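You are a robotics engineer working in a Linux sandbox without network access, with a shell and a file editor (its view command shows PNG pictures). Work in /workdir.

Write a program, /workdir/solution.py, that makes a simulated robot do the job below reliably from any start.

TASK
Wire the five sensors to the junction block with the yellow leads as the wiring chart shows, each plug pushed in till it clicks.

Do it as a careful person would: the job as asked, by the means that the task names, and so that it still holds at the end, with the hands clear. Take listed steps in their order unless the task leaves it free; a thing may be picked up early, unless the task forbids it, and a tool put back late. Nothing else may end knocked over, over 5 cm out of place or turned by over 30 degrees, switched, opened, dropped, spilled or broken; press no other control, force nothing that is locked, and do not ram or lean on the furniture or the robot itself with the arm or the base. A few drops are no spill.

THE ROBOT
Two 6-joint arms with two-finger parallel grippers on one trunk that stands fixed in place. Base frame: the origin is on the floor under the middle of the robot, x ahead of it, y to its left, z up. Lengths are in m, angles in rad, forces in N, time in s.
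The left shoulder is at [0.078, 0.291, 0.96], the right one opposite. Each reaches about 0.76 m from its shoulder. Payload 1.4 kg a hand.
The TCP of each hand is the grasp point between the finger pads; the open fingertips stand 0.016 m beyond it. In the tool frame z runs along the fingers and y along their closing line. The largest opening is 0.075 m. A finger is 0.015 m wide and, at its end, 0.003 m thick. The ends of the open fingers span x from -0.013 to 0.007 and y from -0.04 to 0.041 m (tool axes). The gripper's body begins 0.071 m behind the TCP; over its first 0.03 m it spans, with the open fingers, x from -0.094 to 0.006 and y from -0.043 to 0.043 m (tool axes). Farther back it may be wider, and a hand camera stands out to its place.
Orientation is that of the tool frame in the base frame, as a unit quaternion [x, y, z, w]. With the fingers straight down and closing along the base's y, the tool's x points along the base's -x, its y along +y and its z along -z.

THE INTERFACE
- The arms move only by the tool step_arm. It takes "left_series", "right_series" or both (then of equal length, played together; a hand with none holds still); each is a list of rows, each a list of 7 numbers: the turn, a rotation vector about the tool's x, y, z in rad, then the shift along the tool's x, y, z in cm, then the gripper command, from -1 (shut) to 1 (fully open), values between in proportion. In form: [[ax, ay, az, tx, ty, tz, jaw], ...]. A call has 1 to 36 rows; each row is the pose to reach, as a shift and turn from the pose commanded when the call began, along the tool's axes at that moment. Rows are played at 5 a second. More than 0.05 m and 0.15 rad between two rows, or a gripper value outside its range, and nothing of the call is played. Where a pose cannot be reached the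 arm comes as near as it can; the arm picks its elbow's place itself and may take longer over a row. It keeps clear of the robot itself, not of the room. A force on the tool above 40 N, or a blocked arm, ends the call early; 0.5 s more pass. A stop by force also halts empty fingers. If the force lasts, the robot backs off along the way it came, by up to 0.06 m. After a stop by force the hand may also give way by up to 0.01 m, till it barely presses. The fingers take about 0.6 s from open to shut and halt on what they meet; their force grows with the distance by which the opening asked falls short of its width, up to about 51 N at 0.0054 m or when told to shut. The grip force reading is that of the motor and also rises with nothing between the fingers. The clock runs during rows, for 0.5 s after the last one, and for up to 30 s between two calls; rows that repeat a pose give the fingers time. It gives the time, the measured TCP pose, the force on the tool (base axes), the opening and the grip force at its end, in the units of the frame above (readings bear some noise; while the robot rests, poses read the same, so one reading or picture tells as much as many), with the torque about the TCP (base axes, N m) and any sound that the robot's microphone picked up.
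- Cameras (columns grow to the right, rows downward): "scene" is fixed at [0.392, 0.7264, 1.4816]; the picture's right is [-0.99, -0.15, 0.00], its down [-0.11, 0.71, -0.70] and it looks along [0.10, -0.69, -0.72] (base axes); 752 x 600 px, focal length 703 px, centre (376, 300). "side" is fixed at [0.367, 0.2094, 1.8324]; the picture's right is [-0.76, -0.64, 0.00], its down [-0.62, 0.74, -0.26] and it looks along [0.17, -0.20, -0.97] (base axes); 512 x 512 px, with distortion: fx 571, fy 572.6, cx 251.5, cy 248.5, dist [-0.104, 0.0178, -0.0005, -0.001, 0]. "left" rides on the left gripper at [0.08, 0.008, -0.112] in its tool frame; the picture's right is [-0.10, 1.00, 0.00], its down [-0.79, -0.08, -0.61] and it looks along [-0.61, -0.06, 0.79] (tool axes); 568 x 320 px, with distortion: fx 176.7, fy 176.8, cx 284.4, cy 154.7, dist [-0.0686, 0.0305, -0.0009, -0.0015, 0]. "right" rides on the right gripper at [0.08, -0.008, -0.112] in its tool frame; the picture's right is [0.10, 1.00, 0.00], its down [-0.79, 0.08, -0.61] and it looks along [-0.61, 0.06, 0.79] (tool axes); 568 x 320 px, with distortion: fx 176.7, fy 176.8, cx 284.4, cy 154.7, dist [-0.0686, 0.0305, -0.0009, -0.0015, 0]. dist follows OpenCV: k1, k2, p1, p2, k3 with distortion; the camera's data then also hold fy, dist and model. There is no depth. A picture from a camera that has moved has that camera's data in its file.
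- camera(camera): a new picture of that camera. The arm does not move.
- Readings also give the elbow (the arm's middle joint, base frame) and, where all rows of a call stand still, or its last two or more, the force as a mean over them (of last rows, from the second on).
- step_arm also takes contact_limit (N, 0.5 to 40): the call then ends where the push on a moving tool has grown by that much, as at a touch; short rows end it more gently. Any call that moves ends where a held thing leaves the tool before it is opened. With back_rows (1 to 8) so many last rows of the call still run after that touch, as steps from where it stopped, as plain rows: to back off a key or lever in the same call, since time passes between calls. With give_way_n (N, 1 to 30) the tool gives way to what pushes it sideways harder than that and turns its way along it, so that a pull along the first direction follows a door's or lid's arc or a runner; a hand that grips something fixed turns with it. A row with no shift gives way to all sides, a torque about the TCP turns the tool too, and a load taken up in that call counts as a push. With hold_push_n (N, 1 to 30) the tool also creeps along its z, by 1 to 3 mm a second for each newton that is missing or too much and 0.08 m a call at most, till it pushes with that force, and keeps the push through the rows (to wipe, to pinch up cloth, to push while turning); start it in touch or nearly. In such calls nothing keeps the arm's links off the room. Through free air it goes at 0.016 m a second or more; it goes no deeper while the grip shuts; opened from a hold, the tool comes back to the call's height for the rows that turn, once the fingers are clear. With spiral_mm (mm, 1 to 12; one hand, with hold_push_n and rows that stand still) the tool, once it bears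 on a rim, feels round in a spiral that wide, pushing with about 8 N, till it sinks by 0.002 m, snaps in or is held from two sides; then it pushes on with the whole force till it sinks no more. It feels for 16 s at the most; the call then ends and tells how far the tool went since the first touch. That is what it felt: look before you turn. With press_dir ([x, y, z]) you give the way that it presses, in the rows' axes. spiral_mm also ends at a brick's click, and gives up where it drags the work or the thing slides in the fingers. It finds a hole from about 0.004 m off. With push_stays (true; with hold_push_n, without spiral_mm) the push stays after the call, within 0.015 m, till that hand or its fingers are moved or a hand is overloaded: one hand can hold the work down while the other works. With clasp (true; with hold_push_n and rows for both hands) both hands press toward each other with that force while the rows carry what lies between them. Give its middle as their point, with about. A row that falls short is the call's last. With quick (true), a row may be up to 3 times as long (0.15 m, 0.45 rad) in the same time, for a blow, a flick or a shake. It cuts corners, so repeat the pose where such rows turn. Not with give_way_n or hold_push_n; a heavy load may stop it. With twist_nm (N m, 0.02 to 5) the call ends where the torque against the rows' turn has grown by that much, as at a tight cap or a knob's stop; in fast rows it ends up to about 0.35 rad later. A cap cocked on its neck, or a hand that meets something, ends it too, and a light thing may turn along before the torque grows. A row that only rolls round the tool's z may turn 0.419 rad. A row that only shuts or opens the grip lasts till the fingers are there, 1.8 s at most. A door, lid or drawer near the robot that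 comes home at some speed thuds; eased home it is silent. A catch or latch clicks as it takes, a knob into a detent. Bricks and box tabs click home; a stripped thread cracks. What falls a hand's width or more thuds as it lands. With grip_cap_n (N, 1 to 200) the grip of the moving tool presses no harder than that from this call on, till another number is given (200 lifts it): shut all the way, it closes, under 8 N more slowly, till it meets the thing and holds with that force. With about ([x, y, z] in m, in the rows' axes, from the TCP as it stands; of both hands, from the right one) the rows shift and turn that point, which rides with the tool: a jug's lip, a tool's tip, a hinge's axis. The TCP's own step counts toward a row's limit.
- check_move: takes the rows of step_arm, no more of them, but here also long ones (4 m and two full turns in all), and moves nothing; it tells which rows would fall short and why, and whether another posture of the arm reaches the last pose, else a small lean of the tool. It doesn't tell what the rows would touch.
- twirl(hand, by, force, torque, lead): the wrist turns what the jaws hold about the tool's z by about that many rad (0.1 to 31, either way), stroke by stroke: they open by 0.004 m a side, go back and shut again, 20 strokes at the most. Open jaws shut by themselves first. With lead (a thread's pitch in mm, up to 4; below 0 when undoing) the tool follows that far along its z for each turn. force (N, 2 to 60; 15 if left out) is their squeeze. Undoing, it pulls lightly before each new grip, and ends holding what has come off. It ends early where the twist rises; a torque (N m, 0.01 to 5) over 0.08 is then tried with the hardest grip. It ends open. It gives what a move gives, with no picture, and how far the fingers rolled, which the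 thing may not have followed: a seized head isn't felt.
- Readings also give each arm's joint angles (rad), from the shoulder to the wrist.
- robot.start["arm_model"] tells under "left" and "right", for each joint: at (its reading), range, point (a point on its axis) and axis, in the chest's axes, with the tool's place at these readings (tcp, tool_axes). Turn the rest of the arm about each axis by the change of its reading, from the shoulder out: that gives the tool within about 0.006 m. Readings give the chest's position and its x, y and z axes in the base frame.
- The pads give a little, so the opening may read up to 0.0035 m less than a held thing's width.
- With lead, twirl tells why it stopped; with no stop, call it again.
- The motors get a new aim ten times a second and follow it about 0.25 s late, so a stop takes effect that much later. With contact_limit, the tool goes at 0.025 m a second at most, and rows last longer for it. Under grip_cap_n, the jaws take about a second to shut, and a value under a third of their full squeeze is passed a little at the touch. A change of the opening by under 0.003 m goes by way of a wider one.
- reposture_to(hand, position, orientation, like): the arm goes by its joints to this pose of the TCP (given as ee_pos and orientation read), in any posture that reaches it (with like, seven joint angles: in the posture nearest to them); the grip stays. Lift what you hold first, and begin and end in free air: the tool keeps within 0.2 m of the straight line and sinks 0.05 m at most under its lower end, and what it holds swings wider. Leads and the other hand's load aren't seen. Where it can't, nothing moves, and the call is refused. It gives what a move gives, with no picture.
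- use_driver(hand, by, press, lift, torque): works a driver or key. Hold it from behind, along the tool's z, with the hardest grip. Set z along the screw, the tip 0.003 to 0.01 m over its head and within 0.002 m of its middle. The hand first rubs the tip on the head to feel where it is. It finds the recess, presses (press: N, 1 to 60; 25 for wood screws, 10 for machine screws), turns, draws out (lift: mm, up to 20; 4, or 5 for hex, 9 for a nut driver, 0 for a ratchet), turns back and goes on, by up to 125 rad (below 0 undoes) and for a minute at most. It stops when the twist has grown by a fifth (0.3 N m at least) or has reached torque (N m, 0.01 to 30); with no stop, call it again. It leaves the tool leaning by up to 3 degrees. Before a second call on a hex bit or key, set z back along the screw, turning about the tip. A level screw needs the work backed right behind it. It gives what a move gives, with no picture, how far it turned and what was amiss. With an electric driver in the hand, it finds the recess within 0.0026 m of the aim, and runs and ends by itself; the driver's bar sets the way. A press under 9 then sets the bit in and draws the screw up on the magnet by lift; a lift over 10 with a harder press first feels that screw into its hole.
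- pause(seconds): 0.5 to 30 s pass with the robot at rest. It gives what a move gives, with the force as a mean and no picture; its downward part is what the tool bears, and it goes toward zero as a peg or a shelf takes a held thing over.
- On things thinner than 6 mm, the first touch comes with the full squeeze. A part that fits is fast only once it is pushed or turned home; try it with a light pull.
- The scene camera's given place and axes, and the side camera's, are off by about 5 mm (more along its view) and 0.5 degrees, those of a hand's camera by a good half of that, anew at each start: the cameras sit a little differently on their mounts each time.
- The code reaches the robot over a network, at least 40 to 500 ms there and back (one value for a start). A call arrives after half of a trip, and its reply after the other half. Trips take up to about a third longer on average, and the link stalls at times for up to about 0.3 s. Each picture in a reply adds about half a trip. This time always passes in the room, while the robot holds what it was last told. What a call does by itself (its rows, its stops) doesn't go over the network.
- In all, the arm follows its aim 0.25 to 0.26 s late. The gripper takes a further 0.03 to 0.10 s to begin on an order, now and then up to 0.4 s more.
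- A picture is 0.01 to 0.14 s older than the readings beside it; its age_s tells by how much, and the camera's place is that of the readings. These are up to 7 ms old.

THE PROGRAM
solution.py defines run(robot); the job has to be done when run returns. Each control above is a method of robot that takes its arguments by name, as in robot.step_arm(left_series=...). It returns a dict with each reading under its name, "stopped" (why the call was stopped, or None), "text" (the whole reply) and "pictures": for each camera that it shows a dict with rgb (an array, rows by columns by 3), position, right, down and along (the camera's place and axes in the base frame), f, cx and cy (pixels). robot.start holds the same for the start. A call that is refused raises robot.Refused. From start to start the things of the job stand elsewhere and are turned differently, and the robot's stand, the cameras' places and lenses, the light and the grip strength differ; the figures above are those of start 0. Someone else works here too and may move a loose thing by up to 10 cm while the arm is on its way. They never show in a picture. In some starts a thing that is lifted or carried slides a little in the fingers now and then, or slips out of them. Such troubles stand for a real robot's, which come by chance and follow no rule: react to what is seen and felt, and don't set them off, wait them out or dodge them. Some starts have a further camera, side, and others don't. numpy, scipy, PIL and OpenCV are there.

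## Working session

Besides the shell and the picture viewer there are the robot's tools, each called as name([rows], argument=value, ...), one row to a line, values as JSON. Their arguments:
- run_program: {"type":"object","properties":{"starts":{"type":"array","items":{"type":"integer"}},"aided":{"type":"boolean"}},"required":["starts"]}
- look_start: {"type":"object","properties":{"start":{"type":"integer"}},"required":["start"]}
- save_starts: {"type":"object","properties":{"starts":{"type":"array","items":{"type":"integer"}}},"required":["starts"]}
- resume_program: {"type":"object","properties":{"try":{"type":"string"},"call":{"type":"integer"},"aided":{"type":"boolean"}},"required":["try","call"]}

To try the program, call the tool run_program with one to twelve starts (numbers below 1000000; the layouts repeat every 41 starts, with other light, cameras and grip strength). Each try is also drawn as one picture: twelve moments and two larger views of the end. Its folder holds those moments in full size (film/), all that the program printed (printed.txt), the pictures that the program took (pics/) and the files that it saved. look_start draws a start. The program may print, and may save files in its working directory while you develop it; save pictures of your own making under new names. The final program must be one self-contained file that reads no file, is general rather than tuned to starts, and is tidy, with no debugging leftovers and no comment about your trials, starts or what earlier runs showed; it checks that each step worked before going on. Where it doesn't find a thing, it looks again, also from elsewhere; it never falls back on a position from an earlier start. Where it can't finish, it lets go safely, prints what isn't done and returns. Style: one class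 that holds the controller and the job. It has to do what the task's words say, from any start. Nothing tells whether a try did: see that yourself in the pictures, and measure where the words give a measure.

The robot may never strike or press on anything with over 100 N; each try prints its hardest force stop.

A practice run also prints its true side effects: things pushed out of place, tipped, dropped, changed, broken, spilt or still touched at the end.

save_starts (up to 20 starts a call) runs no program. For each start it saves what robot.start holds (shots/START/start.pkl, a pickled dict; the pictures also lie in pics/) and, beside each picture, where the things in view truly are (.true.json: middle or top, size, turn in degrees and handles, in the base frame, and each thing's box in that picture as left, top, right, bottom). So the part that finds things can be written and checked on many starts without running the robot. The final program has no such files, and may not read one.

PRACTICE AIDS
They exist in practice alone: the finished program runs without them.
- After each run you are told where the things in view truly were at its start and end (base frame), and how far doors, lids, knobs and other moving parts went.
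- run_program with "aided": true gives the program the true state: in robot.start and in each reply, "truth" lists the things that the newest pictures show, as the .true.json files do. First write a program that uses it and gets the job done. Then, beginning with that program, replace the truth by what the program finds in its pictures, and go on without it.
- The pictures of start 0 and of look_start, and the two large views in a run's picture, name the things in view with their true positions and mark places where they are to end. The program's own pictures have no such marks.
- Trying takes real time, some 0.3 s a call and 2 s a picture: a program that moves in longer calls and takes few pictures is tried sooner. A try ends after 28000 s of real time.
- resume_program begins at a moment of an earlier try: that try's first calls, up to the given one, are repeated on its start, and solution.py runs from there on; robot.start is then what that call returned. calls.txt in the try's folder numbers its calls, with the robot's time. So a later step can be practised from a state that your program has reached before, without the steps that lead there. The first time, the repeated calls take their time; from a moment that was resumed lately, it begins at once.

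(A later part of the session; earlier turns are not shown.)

```bash
cd /workdir && wc -l src/*.py && cat src/65_free.py
```

```text
   197 src/00_head.py
    95 src/10_kin.py
    76 src/15_clear.py
   204 src/20_move.py
   245 src/30_plate.py
    78 src/35_chart.py
   155 src/40_plug.py
    68 src/45_held.py
   374 src/50_hand.py
   142 src/60_survey.py
   188 src/65_free.py
   378 src/70_job.py
  2200 total

    # ------------------------------------------------ a lead caught in the chart's foot

    def corner(self, side):
        """The chart's left (-1) or right (1) front corner."""
        return apply(self.chart, [side * CARD[0, 3], 0, 0])

    def snagged(self, plug):
        """The side on which a plug's cable runs into the chart's foot, or nearly so; else 0."""
        near, far = apply(np.linalg.inv(self.chart), [plug.waist, plug.other])
        side = np.sign(near[0])
        if not plug.real or not side * far[0] < CARD[0, 3] < side * near[0]:
            return 0
        return side * (np.interp(CARD[0, 3], (side * far[0], side * near[0]),
                                 (far[2], near[2])) < 0.014)

    def pointing(self, hand, spot, steepest):
        """The pose in which shut fingertips reach out to a spot; None if it is too far."""
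        out = unit((spot - self.links[hand].foot) * [1, 1, 0])
        for pitch in np.arange(steepest, 0.35, -0.1):
            fingers = out * np.cos(pitch) - UP * np.sin(pitch)
            roll = np.interp(pitch, (0.4, 0.5, 0.6, 0.7), (1.2, 1, 0.3, 0))
            rotation = turn(-HANDS[hand] * roll * fingers) @ axes(fingers, -out)
            tool = pose(rotation, spot - rotation @ (FINGER_APEX * [1, 0, 1]))
            if self.margin(hand, self.posture(hand, tool)) > 0.04:
                return tool
        return None

    def plan_touch(self, hand, chart, side):
        """The pose in which shut fingertips touch a chart by its corner; None if out of reach."""
        return self.pointing(hand, apply(chart, [side * (CARD[0, 3] - 0.018), 0.016, 0]), 0.9)

    def touch(self, hand, goal):
        """Set the fingertips on the chart in this pose; the pose before it from which they came."""
        before = shifted(goal, 0.025 * self.chart[:3, 2])
        beside = shifted(before, self.chart[:3, :3] @ [-0.12 * HANDS[hand], 0, 0.02])
        self.jaw[hand] = 0
        if self.travel(hand, beside) and self.glide(hand, before):
            self.glide(hand, goal, 0.005)
        return beside

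    def plan_pull(self, hand, held, ends, other):
        """The poses that take a held plug along a line, clear of the other hand in that pose."""
        centres, radii = self.hand_balls(AJAR)
        way, options = unit((ends[1] - ends[0]) * [1, 1, 0]), []
        for yaw, lean, tilt in itertools.product(np.linspace(-1.2, 1.2, 7),
                                                 np.linspace(-0.6, 0.6, 5), (0, -0.3, -0.6)):
            heading = turn(yaw * UP) @ way
            rotation = turn(lean * heading) @ axes(heading * np.sin(tilt) - UP * np.cos(tilt),
                                                   heading)
            tools = [pose(rotation, end - rotation @ held.pinch) for end in ends]
            apart = (distance(apply(tools[0], centres)[:, None], apply(other, centres))
                     - radii - radii[:, None]).min()
            room = min(self.room(hand, tool) for tool in tools)
            options.append((2 * abs(yaw) + abs(lean) + tilt + 100 * max(0.05 - apart, 0)
                            + 500 * max(0.006 - room, 0), tools))
            if options[-1][0] <= min(o[0] for o in options): note = (yaw, lean, tilt, apart, room)  #DEV
        self.p('plan pull', np.array(note))  #DEV
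        return min(options, key=lambda option: option[0])[1]

    def haul(self, hand, goal, side):
        """Pull a held lead toward a pose; True as soon as the chart's corner follows it."""
        corner, start = self.corner(side), self.tool(hand)
        move = between(start, goal)
        for share in np.linspace(0, 1, int(np.linalg.norm(move[:3]) / 0.02) + 2)[1:]:
            pulled = self.glide(hand, start @ nudge(share * move), 0.005) and self.holds_plug(hand)
            self.follow_chart()
            if distance(self.corner(side), corner) > 0.008:
                return True
            if not pulled:
                break
        return False

    def lean(self, hand, goal, push):
        """Push from a pose, but not so hard that the wrist counts as blocked; the force met."""
        q = self.posture(hand, goal)
        strain = self.strain(hand, q, push, np.zeros(3))
        share = min(1, 0.13 / np.abs(strain).max())
        self.glide(hand, goal, push=share * push, urge=1)
        unhindered = self.jacobian(hand, q, np.zeros(3)) @ strain
        moved = (self.tool(hand) - goal)[:3, 3]
        return np.linalg.norm(push) * np.clip(share - moved @ push / (unhindered @ push), 0, 1)

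    def peel(self, hand, other, side):
        """Pull a taut lead out of the chart's foot while the other hand holds the chart back.

        True once it is out, None if the chart has slid from under the fingertips, else False.
        """
        start, stop = self.tool(hand), self.plan_touch(other, self.chart, side)
        if stop is None:
            return False
        corner, beside = self.corner(side), self.touch(other, stop)
        course = unit(self.chart[:3, :3] @ [-0.3 * side, -0.14, 1])
        tensions, tool, free = [0], start, False
        while (free is False and len(tensions) < 70 and self.holds_plug(hand)
               and self.room(hand, tool) > -0.005):
            force = min(tensions[-1] + 2, 16) * unit(tool[:3, 3] - corner)
            self.lean(other, stop, -0.8 * force)
            tensions.append(self.lean(hand, tool, force))
            gone = (self.tool(hand) - start)[:3, 3] @ course
            tool = shifted(start, gone * course)
            self.p('peel', np.linalg.norm(force), tensions[-1], gone, self.err(other, stop)[0], self.force(hand), self.opening(hand), self.room(hand, tool))  #DEV
            if len(tensions) > 6 and max(tensions[-3:]) < 2:
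                free = True
            elif len(tensions) % 4 == 0:
                self.follow_chart()
                if abs((self.corner(side) - corner) @ self.chart[:3, 0]) > 0.012:
                    free = None
        self.glide(hand, self.tool(hand))
        self.glide(other, beside)
        return free

    def rake(self, hand, plug, side, way):
        """Sweep a plug round the chart's corner with the fingertips, till its cable runs so."""
        centre = np.r_[self.corner(side)[:2], self.table]
        length, start = distance(plug.waist, centre), unit((plug.waist - centre) * [1, 1, 0])
        start = turn(side * 0.026 / length * UP) @ start
        tools = [self.pointing(hand, spot, 1.3)
                 for spot in centre + length * unit(np.linspace(start, way, 7))]
        self.jaw[hand] = 0
        if all(tool is not None for tool in tools) and self.travel(
                hand, shifted(tools[0], 0.04 * UP)):
            for tool in tools:
                if not self.glide(hand, tool, 0.006, push=-2 * UP):
                    break
                self.p('rake', *self.err(hand, tool), round(tool[2, 2], 2))  #DEV
            self.glide(hand, shifted(self.tool(hand), 0.04 * UP), 0.01)

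    def free(self, plug, side, tries):
        """Do a step toward freeing the lead of a plug beside the chart; True once it is free."""
        hand, other = sorted(HANDS, key=lambda hand: HANDS[hand] * side)
        length = distance(self.corner(side), plug.waist)
        depth = np.clip((self.on_plate(self.corner(side))[0] - 0.1) / length, 0.5, 0.92)
        way = -turn(side * np.arccos(depth) * UP) @ self.plate[:3, 0]
        style = self.plan_grip(hand, plug, self.styles("pull"))
        self.p('FREE', self.on_plate(plug.waist), plug.way, hand, style and (style.yaw, style.tilt, style.lean, style.cost))  #DEV
        if not style or style.cost > 0.9 + 0.25 * tries:
            self.rake(hand, plug, side, way)
            return False
        held = self.pick(hand, plug, style)
        if not held:
            return False
        rising = unit(way + 0.4 * UP)
        stop = self.plan_touch(other, shifted(self.chart, 0.02 * way), side)
        ends = self.corner(side) + np.outer([length + 0.02, length + 0.07], rising)
        first, last = self.plan_pull(hand, held, ends, self.tool(other) if stop is None else stop)
        self.p('draw', way, length)  #DEV
        self.glide(hand, shifted(first, -0.02 * rising), 0.01)
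        free = not self.haul(hand, last, side) or self.peel(hand, other, side)
        free = free and self.holds_plug(hand)
        plug.waist = np.r_[apply(self.tool(hand), held.pinch)[:2], self.table + PLUG_RADIUS]
        plug.way = way
        socket = min(SENSORS, key=lambda s: abs(SOCKETS[s, 1] - 0.17 * HANDS[hand]))
        place = free and self.plan_place(hand, style, plug, socket)
        style = self.plan_grip(hand, plug, self.styles("pull")) or style
        goal = place.goal if place else self.grip_pose(plug, style)[0]
        self.p('freed', free, self.on_plate(plug.waist), self.on_plate(goal[:3, 3]))  #DEV
        self.moved(plug, self.lay_down(hand, held, goal, 0.02 if place else -0.01))
        return free

    def restore_chart(self, side):
        """Push a corner of the chart that was drawn forward back to where it stood."""
        home = apply(self.chart_home, [side * CARD[0, 3], 0, 0])
        hand = min(HANDS, key=lambda hand: distance(self.links[hand].foot, home))
        goals = [self.plan_touch(hand, chart, side) for chart in (self.chart, self.chart_home)]
        if (home - self.corner(side)) @ self.plate[:3, 0] > 0.02 and not any(g is None for g in goals):
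            self.touch(hand, goals[0])
            self.glide(hand, goals[1], 0.005)
            self.glide(hand, goals[0])
            self.park(hand)
            self.follow_chart()

    def free_leads(self):
        """Free each lead that lies caught in the chart's foot."""
        self.survey(self.inspect(), closely=False)
        plugs = self.layout.ends if self.layout and self.cameras else []
        for plug, side in [(plug, self.snagged(plug)) for plug in filter(self.snagged, plugs)]:
            for tries in range(8):
                free = self.free(plug, side, tries)
                self.survey(self.inspect(), closely=False)
                self.follow_chart()
                if free or not self.layout:
                    break
                plug = min((end for end in self.layout.ends if end.real),
                           key=lambda end: distance(end.line.points, self.corner(side)).min()
                           + min(distance(end.other, plug.other), 0.04))
            self.restore_chart(side)
            self.restore_chart(-side)
```

```bash
cd /workdir && cat src/70_job.py
```

```text
    # ----------------------------------------------------------------------- the job

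    def calibrate(self, hand, views, aside):
        """Look at the plate from three poses; True if the arm's errors have become known."""
        side = HANDS[hand]
        out = max(0.0, 0.33 - self.plate[0, 3])
        for place, z, x in (((out, (aside + 0.02) * side, 0.14), (0.3, 0, -1), (-1, 0, 0)),
                            ((out / 2, aside * side, 0.09), (0.3, 0.1 * side, -1), (0, side, 0)),
                            ((out, aside * side, 0.12), (0.7, -0.3 * side, -1), (-1, 0, 0))):
            self.travel(hand, pose(axes(z, x), apply(self.plate, place)), 0.1)
            views.append(self.look(hand))
            self.p('calibrate', hand, views[-1].fixed, np.round(views[-1].support))  #DEV
        self.stretch(hand)
        done = sum(view.fixed for view in views) >= 2 and self.fix_fingers(views)
        self.park(hand)
        return done

    def stretch(self, hand):
        """Look at the plate's far end, which shows how the arm sags at full stretch."""
        foot = self.links[hand].foot
        out = unit((apply(self.plate, [0, -0.3 * HANDS[hand], 0]) - foot) * [1, 1, 0])
        place = (foot + 0.68 * out) * [1, 1, 0] + (self.plate[2, 3] + 0.08) * UP
        self.travel(hand, pose(axes(0.5 * out - UP, -out), place), 0.1)
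        self.look(hand)
        self.p('stretch', hand, self.log[-1]['view']['fixed'], np.round(self.log[-1]['view']['support']))  #DEV

    def look_ahead(self, hand):
        """A view from a hand held high before the robot."""
        self.play(hand, [np.array([0, -0.1, 0.15, 0.9, 0, 0])] * 2)
        view = self.look(hand, fix=False)
        self.park(hand)
        return view

    def prepare(self):
        """Find the plate, calibrate the arms and cameras on it and read the chart.

        Gives what could not be found, or None.
        """
        start = {name: self.view_of(name, picture)
                 for name, picture in self.robot.start["pictures"].items()}
        views = {hand: [start[hand]] for hand in HANDS}
        for hand in HANDS:
            self.relax(hand)
            self.park(hand)
            views[hand].append(self.look(hand, fix=False))
        fixed = [self.look(name) for name in ("scene", "side") if name in start]
        if not any(map(self.find_plate, itertools.chain(fixed, map(self.look_ahead, HANDS)))):
            return "the junction block"
        for view in fixed:
            found = self.register(view, np.diag([0.008, 0.008, 0.012] + [0.012] * 3) ** 2)
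            if found:
                view.pose = self.cameras[view.name] = view.pose @ nudge(found[0])
                self.empty[view.name] = self.above_sockets(view)
        if not all(any(self.calibrate(hand, views[hand], aside) for aside in (0.14, 0.2, 0.1))
                   for hand in HANDS):
            return "the block and the fingertips in the hands' cameras"
        views = fixed + [view for hand in HANDS for view in views[hand] if view.fixed]
        if self.read_chart(views) or self.read_chart(
                views + [view for hand in HANDS for view in self.look_from(hand, 0.8, [0.1])]):
            return None
        return "the wiring chart"

    def open_spots(self, plug, height):
        """Spots on the table beside the plate that a plug's lead is long enough for."""
        spots = apply(self.plate, [(x, y, TABLE_Z * MM + height) for x in (0.085, 0.11, 0.14, 0.17)
                                   for y in np.arange(-0.38, 0.43, 0.04)])
        return spots[distance(spots, plug.other) < LEAD * (0.88 if plug.tied else 1.2)]

    def plan_place(self, hand, style, plug, socket):
        """A clear place where a hand can lay a plug so that it can be taken to its socket."""
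        plain = self.styles("plug")[0]
        style = Record(**{**vars(style), "lean": 0, "yaw": np.pi * round(style.yaw / np.pi),
                          "tilt": np.clip(style.tilt, -0.5, 0.4)})
        places = [Record(waist=spot, way=turn(angle * UP) @ self.plate[:3, 0])
                  for spot in self.open_spots(plug, PLUG_RADIUS)
                  for angle in np.radians(np.arange(75, 286, 15))]
        held = self.grip_pose(places[0], plain)[1]
        able = [other for other in HANDS if self.plan_pivot(other, held, socket)]
        for place, clutter in zip(places, self.clutter(self.layout.views, places)):
            place.goal = self.grip_pose(place, style)[0]
            tangle = self.tangle(place.goal) + self.tangle(self.grip_pose(place, plain)[0])
            place.cost = (4 * distance(place.waist, plug.waist) + 10 * clutter + 0.4 * tangle
                          - 0.3 * place.way @ (plug.way + unit(place.waist - plug.other)))
        best = None
        for place in sorted(places, key=lambda place: place.cost):
            if best and best.cost < place.cost:
                break
            if able and self.room(hand, place.goal) > 0.004:
                grips = [self.grip_pose(Record(waist=place.waist, way=turn(a * UP) @ place.way),
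                                        plain)[0] for a in (0.3, -0.3)]
                room = max(min(self.room(other, grip) for grip in grips) for other in able)
                place.cost += 60 * max(0.005 - room, 0)
                best = place if not best or place.cost < best.cost else best
        return best

    def remote(self, plug, pushed=0.0):
        """Whether a plug, if its cable pushed it on by so much, lies too far out for a grip."""
        plug = Record(waist=plug.waist + pushed * plug.way, way=plug.way)
        square = [style for style in self.styles("shift") if abs(np.sin(style.yaw)) < 0.3]
        return self.on_plate(plug.waist)[0] > 0.15 and not any(
            self.plan_grip(hand, plug, square) for hand in HANDS)

    def plug_in(self, plug, socket, tries):
        """Take a lying plug to its socket. None if there is no way to, else whether it clicked."""
        options = []
        for hand in HANDS:
            style = self.plan_grip(hand, plug, self.styles("plug"))
            plan = style and self.plan_pivot(hand, self.grip_pose(plug, style)[1], socket)
            if plan:
                across = max(0, -HANDS[hand] * self.mouth(socket)[1])
                options.append((style.cost + plan.cost + 3 * across, hand, style))
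        if not options:
            return None
        _, hand, style = sorted(options)[tries // 4 % len(options)]
        self.p('PLUG', socket, self.on_plate(plug.waist), plug.way, (hand, style.yaw, style.tilt, style.lean))  #DEV
        held = self.pick(hand, plug, style)
        if not held:
            return False
        self.report(hand, held, 'lifted')  #DEV
        held, height = self.see_held([self.look(hand)], held), 0.02
        self.report(hand, held, 'seen')  #DEV
        plan = self.plan_pivot(hand, held, socket)
        self.p('pivot plan', plan and (int(plan.wall), plan.azimuth, plan.angle))  #DEV
        well = held.match > 0.14 and abs(distance(held.tip, held.pinch) - GRIP) < 0.006
        if plan and well and self.lift(hand, plug):
            upright, height = self.pivot(hand, held, plan), CRUISE
            held = upright or self.turned(held, plan.angle)
            if upright and self.seat(hand, upright, socket):
                self.let_go(hand)
                self.wall_misses /= 2
                self.moved(plug, self.mouth(socket))
                return True
            self.wall_misses[plan.wall] += 1
        self.put_aside(hand, held, style, plug, socket, height)
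        return False

    def put_aside(self, hand, held, style, plug, socket, height):
        """Lay down a plug that did not go in, ready for another try."""
        place = self.plan_place(hand, style, plug, socket)
        goal = place.goal if place else self.grip_pose(plug, style)[0]
        self.p('ASIDE', self.on_plate(goal[:3, 3]), self.opening(hand))  #DEV
        self.moved(plug, self.lay_down(hand, held, goal, height))

    def lift(self, hand, plug):
        """Lift a plug toward its lead's other end, so that this stays put; True if it came up."""
        tool, lead = self.tool(hand), plug.other - plug.waist
        if self.tangle(tool):
            return self.get_clear(hand, plug.other)
        slack = 0.1 * ramp(np.linalg.norm(lead), 0.3, 0.45)
        self.travel(hand, shifted(tool, 0.14 * UP + slack * unit(lead)), -np.inf)
        return self.holds_plug(hand)

    def shift(self, plug, socket, tries):
        """Take a plug to a better place. None if there is no way to, else whether it was done."""
        styles = {hand: self.plan_grip(hand, plug, self.styles("shift", tries)) for hand in HANDS}
        for hand in sorted((hand for hand in HANDS if styles[hand]), key=lambda h: styles[h].cost):
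            place = self.plan_place(hand, styles[hand], plug, socket)
            if place:
                self.p('SHIFT', self.on_plate(plug.waist), hand, styles[hand], self.on_plate(place.waist), place.way)  #DEV
                held = self.pick(hand, plug, styles[hand])
                if held:
                    self.moved(plug, self.lay_down(hand, held, place.goal, 0.02))
                return bool(held)
        return None

    def hanging(self, hand, spot, height):
        """The pose so high over a spot, with the fingers as steep as the arm allows."""
        out = unit((spot - self.links[hand].foot) * [1, 1, 0])
        tools = [pose(axes(out * np.cos(pitch) - UP * np.sin(pitch), -out - UP), spot + height * UP)
                 for pitch in np.linspace(1, 0, 11)]
        return next((tool for tool in tools if self.room(hand, tool) > 0.005), tools[-1])

    def hoist(self, hand, plug, spot):
        """Raise a lead by one end till the plug at its other end hangs free, and set that down."""
        self.p('hoist', self.on_plate(spot))  #DEV
        if self.get_clear(hand, spot):
            top = self.hanging(hand, spot, LEAD + 0.02)
            if self.feel(hand, [self.tool(hand, q) for q in self.route(hand, top, -np.inf)]):
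                self.look('scene', tag='top')  #DEV
                self.travel(hand, self.hanging(hand, spot, 0.75 * LEAD))
                self.look('scene', tag='down')  #DEV
                self.moved(plug, spot)

    def rehang(self, plug, socket, tries):
        """Move a plug by hanging it from its mate. None if there is no way to, else if it went."""
        if plug.tied or not plug.mate:
            return plug.mate and self.replug(plug, socket)
        mate, plain = plug.mate, self.styles("plug")[0]
        styles = {hand: self.plan_grip(hand, mate, self.styles("shift", tries)) for hand in HANDS}
        for hand in sorted((hand for hand in HANDS if styles[hand]), key=lambda h: styles[h].cost):
            places = (self.plan_place(hand, plain, plug, socket),
                      self.plan_place(hand, styles[hand], mate, self.wiring[socket]))
            if all(places):
                self.p('REHANG', self.on_plate(plug.waist), hand, self.on_plate(mate.waist), self.on_plate(places[1].waist))  #DEV
                held = self.pick(hand, mate, styles[hand])
                if held:
                    self.hoist(hand, plug, places[0].waist)
                    self.moved(mate, self.lay_down(hand, held, places[1].goal, 0.02))
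                return bool(held)
        return None

    def replug(self, plug, socket):
        """Hang a plug from its seated mate, which comes out of its socket for that time."""
        port = plug.mate.socket
        grip = self.plan_regrip(port, self.mouth(socket))
        place = grip and self.plan_place(grip[0], self.styles("plug")[0], plug, socket)
        if not place:
            return None
        hand, held, _ = grip
        self.at_mouth = self.mouth(port); self.p('REPLUG', self.on_plate(plug.waist), hand, port)  #DEV
        if self.regrip(*grip) and self.draw_out(*grip):
            self.seated.remove(port)
            self.sounds = []
            self.hoist(hand, plug, place.waist)
            self.report(hand, held, 'drawn')  #DEV
            if not self.seat(hand, held, port):
                plug.mate.way, plug.mate.other = -self.plate[:3, 0], plug.waist
                self.put_aside(hand, held, self.styles("plug")[0], plug.mate, port, CRUISE)
                return False
        self.let_go(hand)
        return plug.waist is place.waist

    def plan_drag(self, hand, plug, spot, styles):
        """The pose to which to pull a spot of a plug's cable, so that it follows into the open."""
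        places = []
        for waist in self.open_spots(plug, CABLE_RADIUS):
            way = unit((plug.waist - waist) * [1, 1, 0])
            pull = distance(plug.waist, waist) - spot.length
            end = self.on_plate(waist + spot.length * way)
            if pull > 0.03:
                places.append(Record(waist=waist, way=way, cost=abs(end[0] - 0.11) + 0.25 * pull))
        for place in sorted(places, key=lambda place: place.cost)[:12]:
            style = self.plan_grip(hand, place, styles)
            if style:
                return self.grip_pose(place, style)[0]
        return None

    def drag(self, plug, _, tries):
        """Pull a plug out by its cable. None if there is no way to, else whether it was done."""
        line = plug.line.points
        spots = [Record(waist=line[k], way=unit(line[k - 1] - line[k + 1]),
                        length=distance(line[k], plug.waist), missed=0)
                 for k in range(2 + tries % 3, len(line) - 1, 3)]
        if plug.line.cost > 14:
            return None
        costs = self.clutter(self.layout.views, spots) + [2 * spot.length for spot in spots]
        for index, hand in itertools.product(np.argsort(costs), HANDS):
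            style = self.plan_grip(hand, spots[index], self.styles("cable"))
            goal = style and self.plan_drag(hand, plug, spots[index], [
                other for other in self.styles("cable") if abs(other.yaw - style.yaw) < 1.6])
            if goal is not None:
                self.p('DRAG', self.on_plate(plug.waist), hand, style, self.on_plate(spots[index].waist), self.on_plate(goal[:3, 3]))  #DEV
                held = self.pick_cable(hand, spots[index], style)
                if held:
                    place = self.lay_down(hand, held, goal, -0.01)
                    self.moved(plug, place + spots[index].length * unit(plug.waist - place))
                return bool(held)
        return None

    def next_sensor(self, plugs):
        """The sensor to wire next if these plugs are to go in in turn.

        On each side the inner sensors come first, and the sides alternate so that the loops of
        the finished leads leave the most plugs in the open.
        """
        plain = self.styles("plug")[0]
        grips = [self.grip_pose(plug, plain)[0] for plug in plugs]
        sensors = sorted(set(SENSORS) - self.seated, key=lambda s: abs(SOCKETS[s, 1]))
        orders = [order for order in itertools.permutations(sensors) if all(
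            SOCKETS[a, 1] / SOCKETS[b, 1] < 1 for a, b in itertools.combinations(order, 2))]
        return min(orders, key=lambda order: sum(
            self.tangle(grip, order[:k // 2]) for k, grip in enumerate(grips)))[0]

    @staticmethod
    def mate_of(end, guess):
        """An end's mate, or in the guessed place a stand-in for one that isn't seen."""
        return end.mate or Record(waist=guess, way=np.zeros(3), socket=None, real=False, mate=end,
                                  other=end.waist, tied=end.socket is not None)

    def next_plugs(self):
        """The plugs that may go in next, each with its socket.

        A begun lead is finished first. Then follows a lead with a hidden end, the lead that was
        moved last, for it lies on top, or else the one nearest to the block.
        """
        plugs = [end for end in self.layout.ends if end.real and end.socket is None]
        begun = [(end, self.wiring[end.socket]) for end in self.layout.ends
                 if end.socket is not None]
        if begun or not plugs:
            ends = [(self.mate_of(end, self.mouth(socket)), socket) for end, socket in begun]
            return [end for end in ends if end[0].socket is None]
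        plugs.sort(key=lambda plug: (not plug.mate) * np.sign(plug.doubt - 5)
                   + np.sum(np.abs(self.on_plate([plug.waist, plug.other])) @ [1, 0.25, 0])
                   + 10 * distance([plug.waist, plug.other], self.handled).min(initial=0.05))
        first, sensor = plugs[0], self.next_sensor(plugs)
        lead = sorted((first, self.mate_of(first, first.waist - LEAD * first.way)),
                      key=lambda plug: plug.waist[1] * SOCKETS[sensor, 1])
        return list(zip(lead, (self.wiring[sensor], sensor)))

    def steps_before(self, plug, last, tries):
        """What should be done to a plug before anything more of its lead is plugged in."""
        if not plug.real:
            return [self.rehang] if plug.tied or tries < 6 else []
        if plug.tied:
            # Where it is unclear which plug ends a begun lead, laying it apart helps to tell.
            unclear = plug.mate.margin < 4 - tries / 4
            return [self.shift, self.rehang][tries > 1:] if unclear else []
        if tries < 6 and self.remote(plug):
            return [self.rehang]
        return [self.shift] if tries < 6 and last and self.remote(plug, pushed=0.12) else []

    def advance(self, tries, failures):
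        """Do one step toward the next click; True if it worked. Failures change the order."""
        ends = self.next_plugs()[::-1 if failures // 6 % 2 else 1]
        first = (None, None, self.shift, self.rehang, self.drag)[failures % 5]
        order = sorted((self.plug_in, self.shift, self.rehang, self.drag),
                       key=lambda step: step != first)
        steps = [(step, end) for end in ends
                 for step in self.steps_before(end[0], end is ends[-1], tries)]
        steps += [(step, end) for end in ends if end[0].real for step in order]
        for step, (plug, socket) in steps:
            done = step(plug, socket, tries)
            if done is not None:
                return done
        return False

    def plug_all(self):
        """Plug in lead after lead, for as long as that makes headway; True once all are in."""
        tries, failures, most = 0, 0, len(self.seated)
        views = self.inspect()
        while tries < 24 and len(self.seated) < len(SOCKETS):
            self.survey(views, closely=failures > 1)
            failures = 0 if self.layout and self.advance(tries, failures) else failures + 1
            views = self.inspect()
            tries = 0 if len(self.seated) > most else tries + 1
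            most = max(most, len(self.seated))
        return len(self.seated) == len(SOCKETS)

    def wire(self):
        """Plug in all leads, and push home again what may have been tugged at meanwhile."""
        rounds = 0
        while self.plug_all() and self.tugged and rounds < 3:
            for socket in sorted(self.tugged, key=lambda s: SOCKETS[s, 1]):
                self.press_again(socket)
            rounds += 1

    def withdraw(self):
        """Put down what the hands still hold, and park them."""
        for hand in HANDS:
            if self.plate is not None and not self.parked(hand):
                self.relax(hand)
                if self.jaw[hand] <= PINCH:
                    tool = self.tool(hand)
                    self.glide(hand, shifted(tool, (self.table + 0.02 - tool[2, 3]) * UP),
                               contact_limit=15)
                self.let_go(hand)
            self.park(hand)

    def work(self):
        """Do the job, and say what is left of it."""
        try:
            missing = self.prepare()
            if missing:
                print(f"Could not make out {missing}.")
            else:
                self.free_leads()
                self.wire()
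        except self.robot.Refused as refusal:
            print(f"The robot refused a move: {refusal}")
            with contextlib.suppress(self.robot.Refused):
                self.withdraw()
        left = [name for socket, name in enumerate(NAMES) if socket not in self.seated]
        print(f"Not plugged in: {', '.join(left)}." if left else "All five sensors are wired.")


def run(robot):
    Wiring(robot).work()
```

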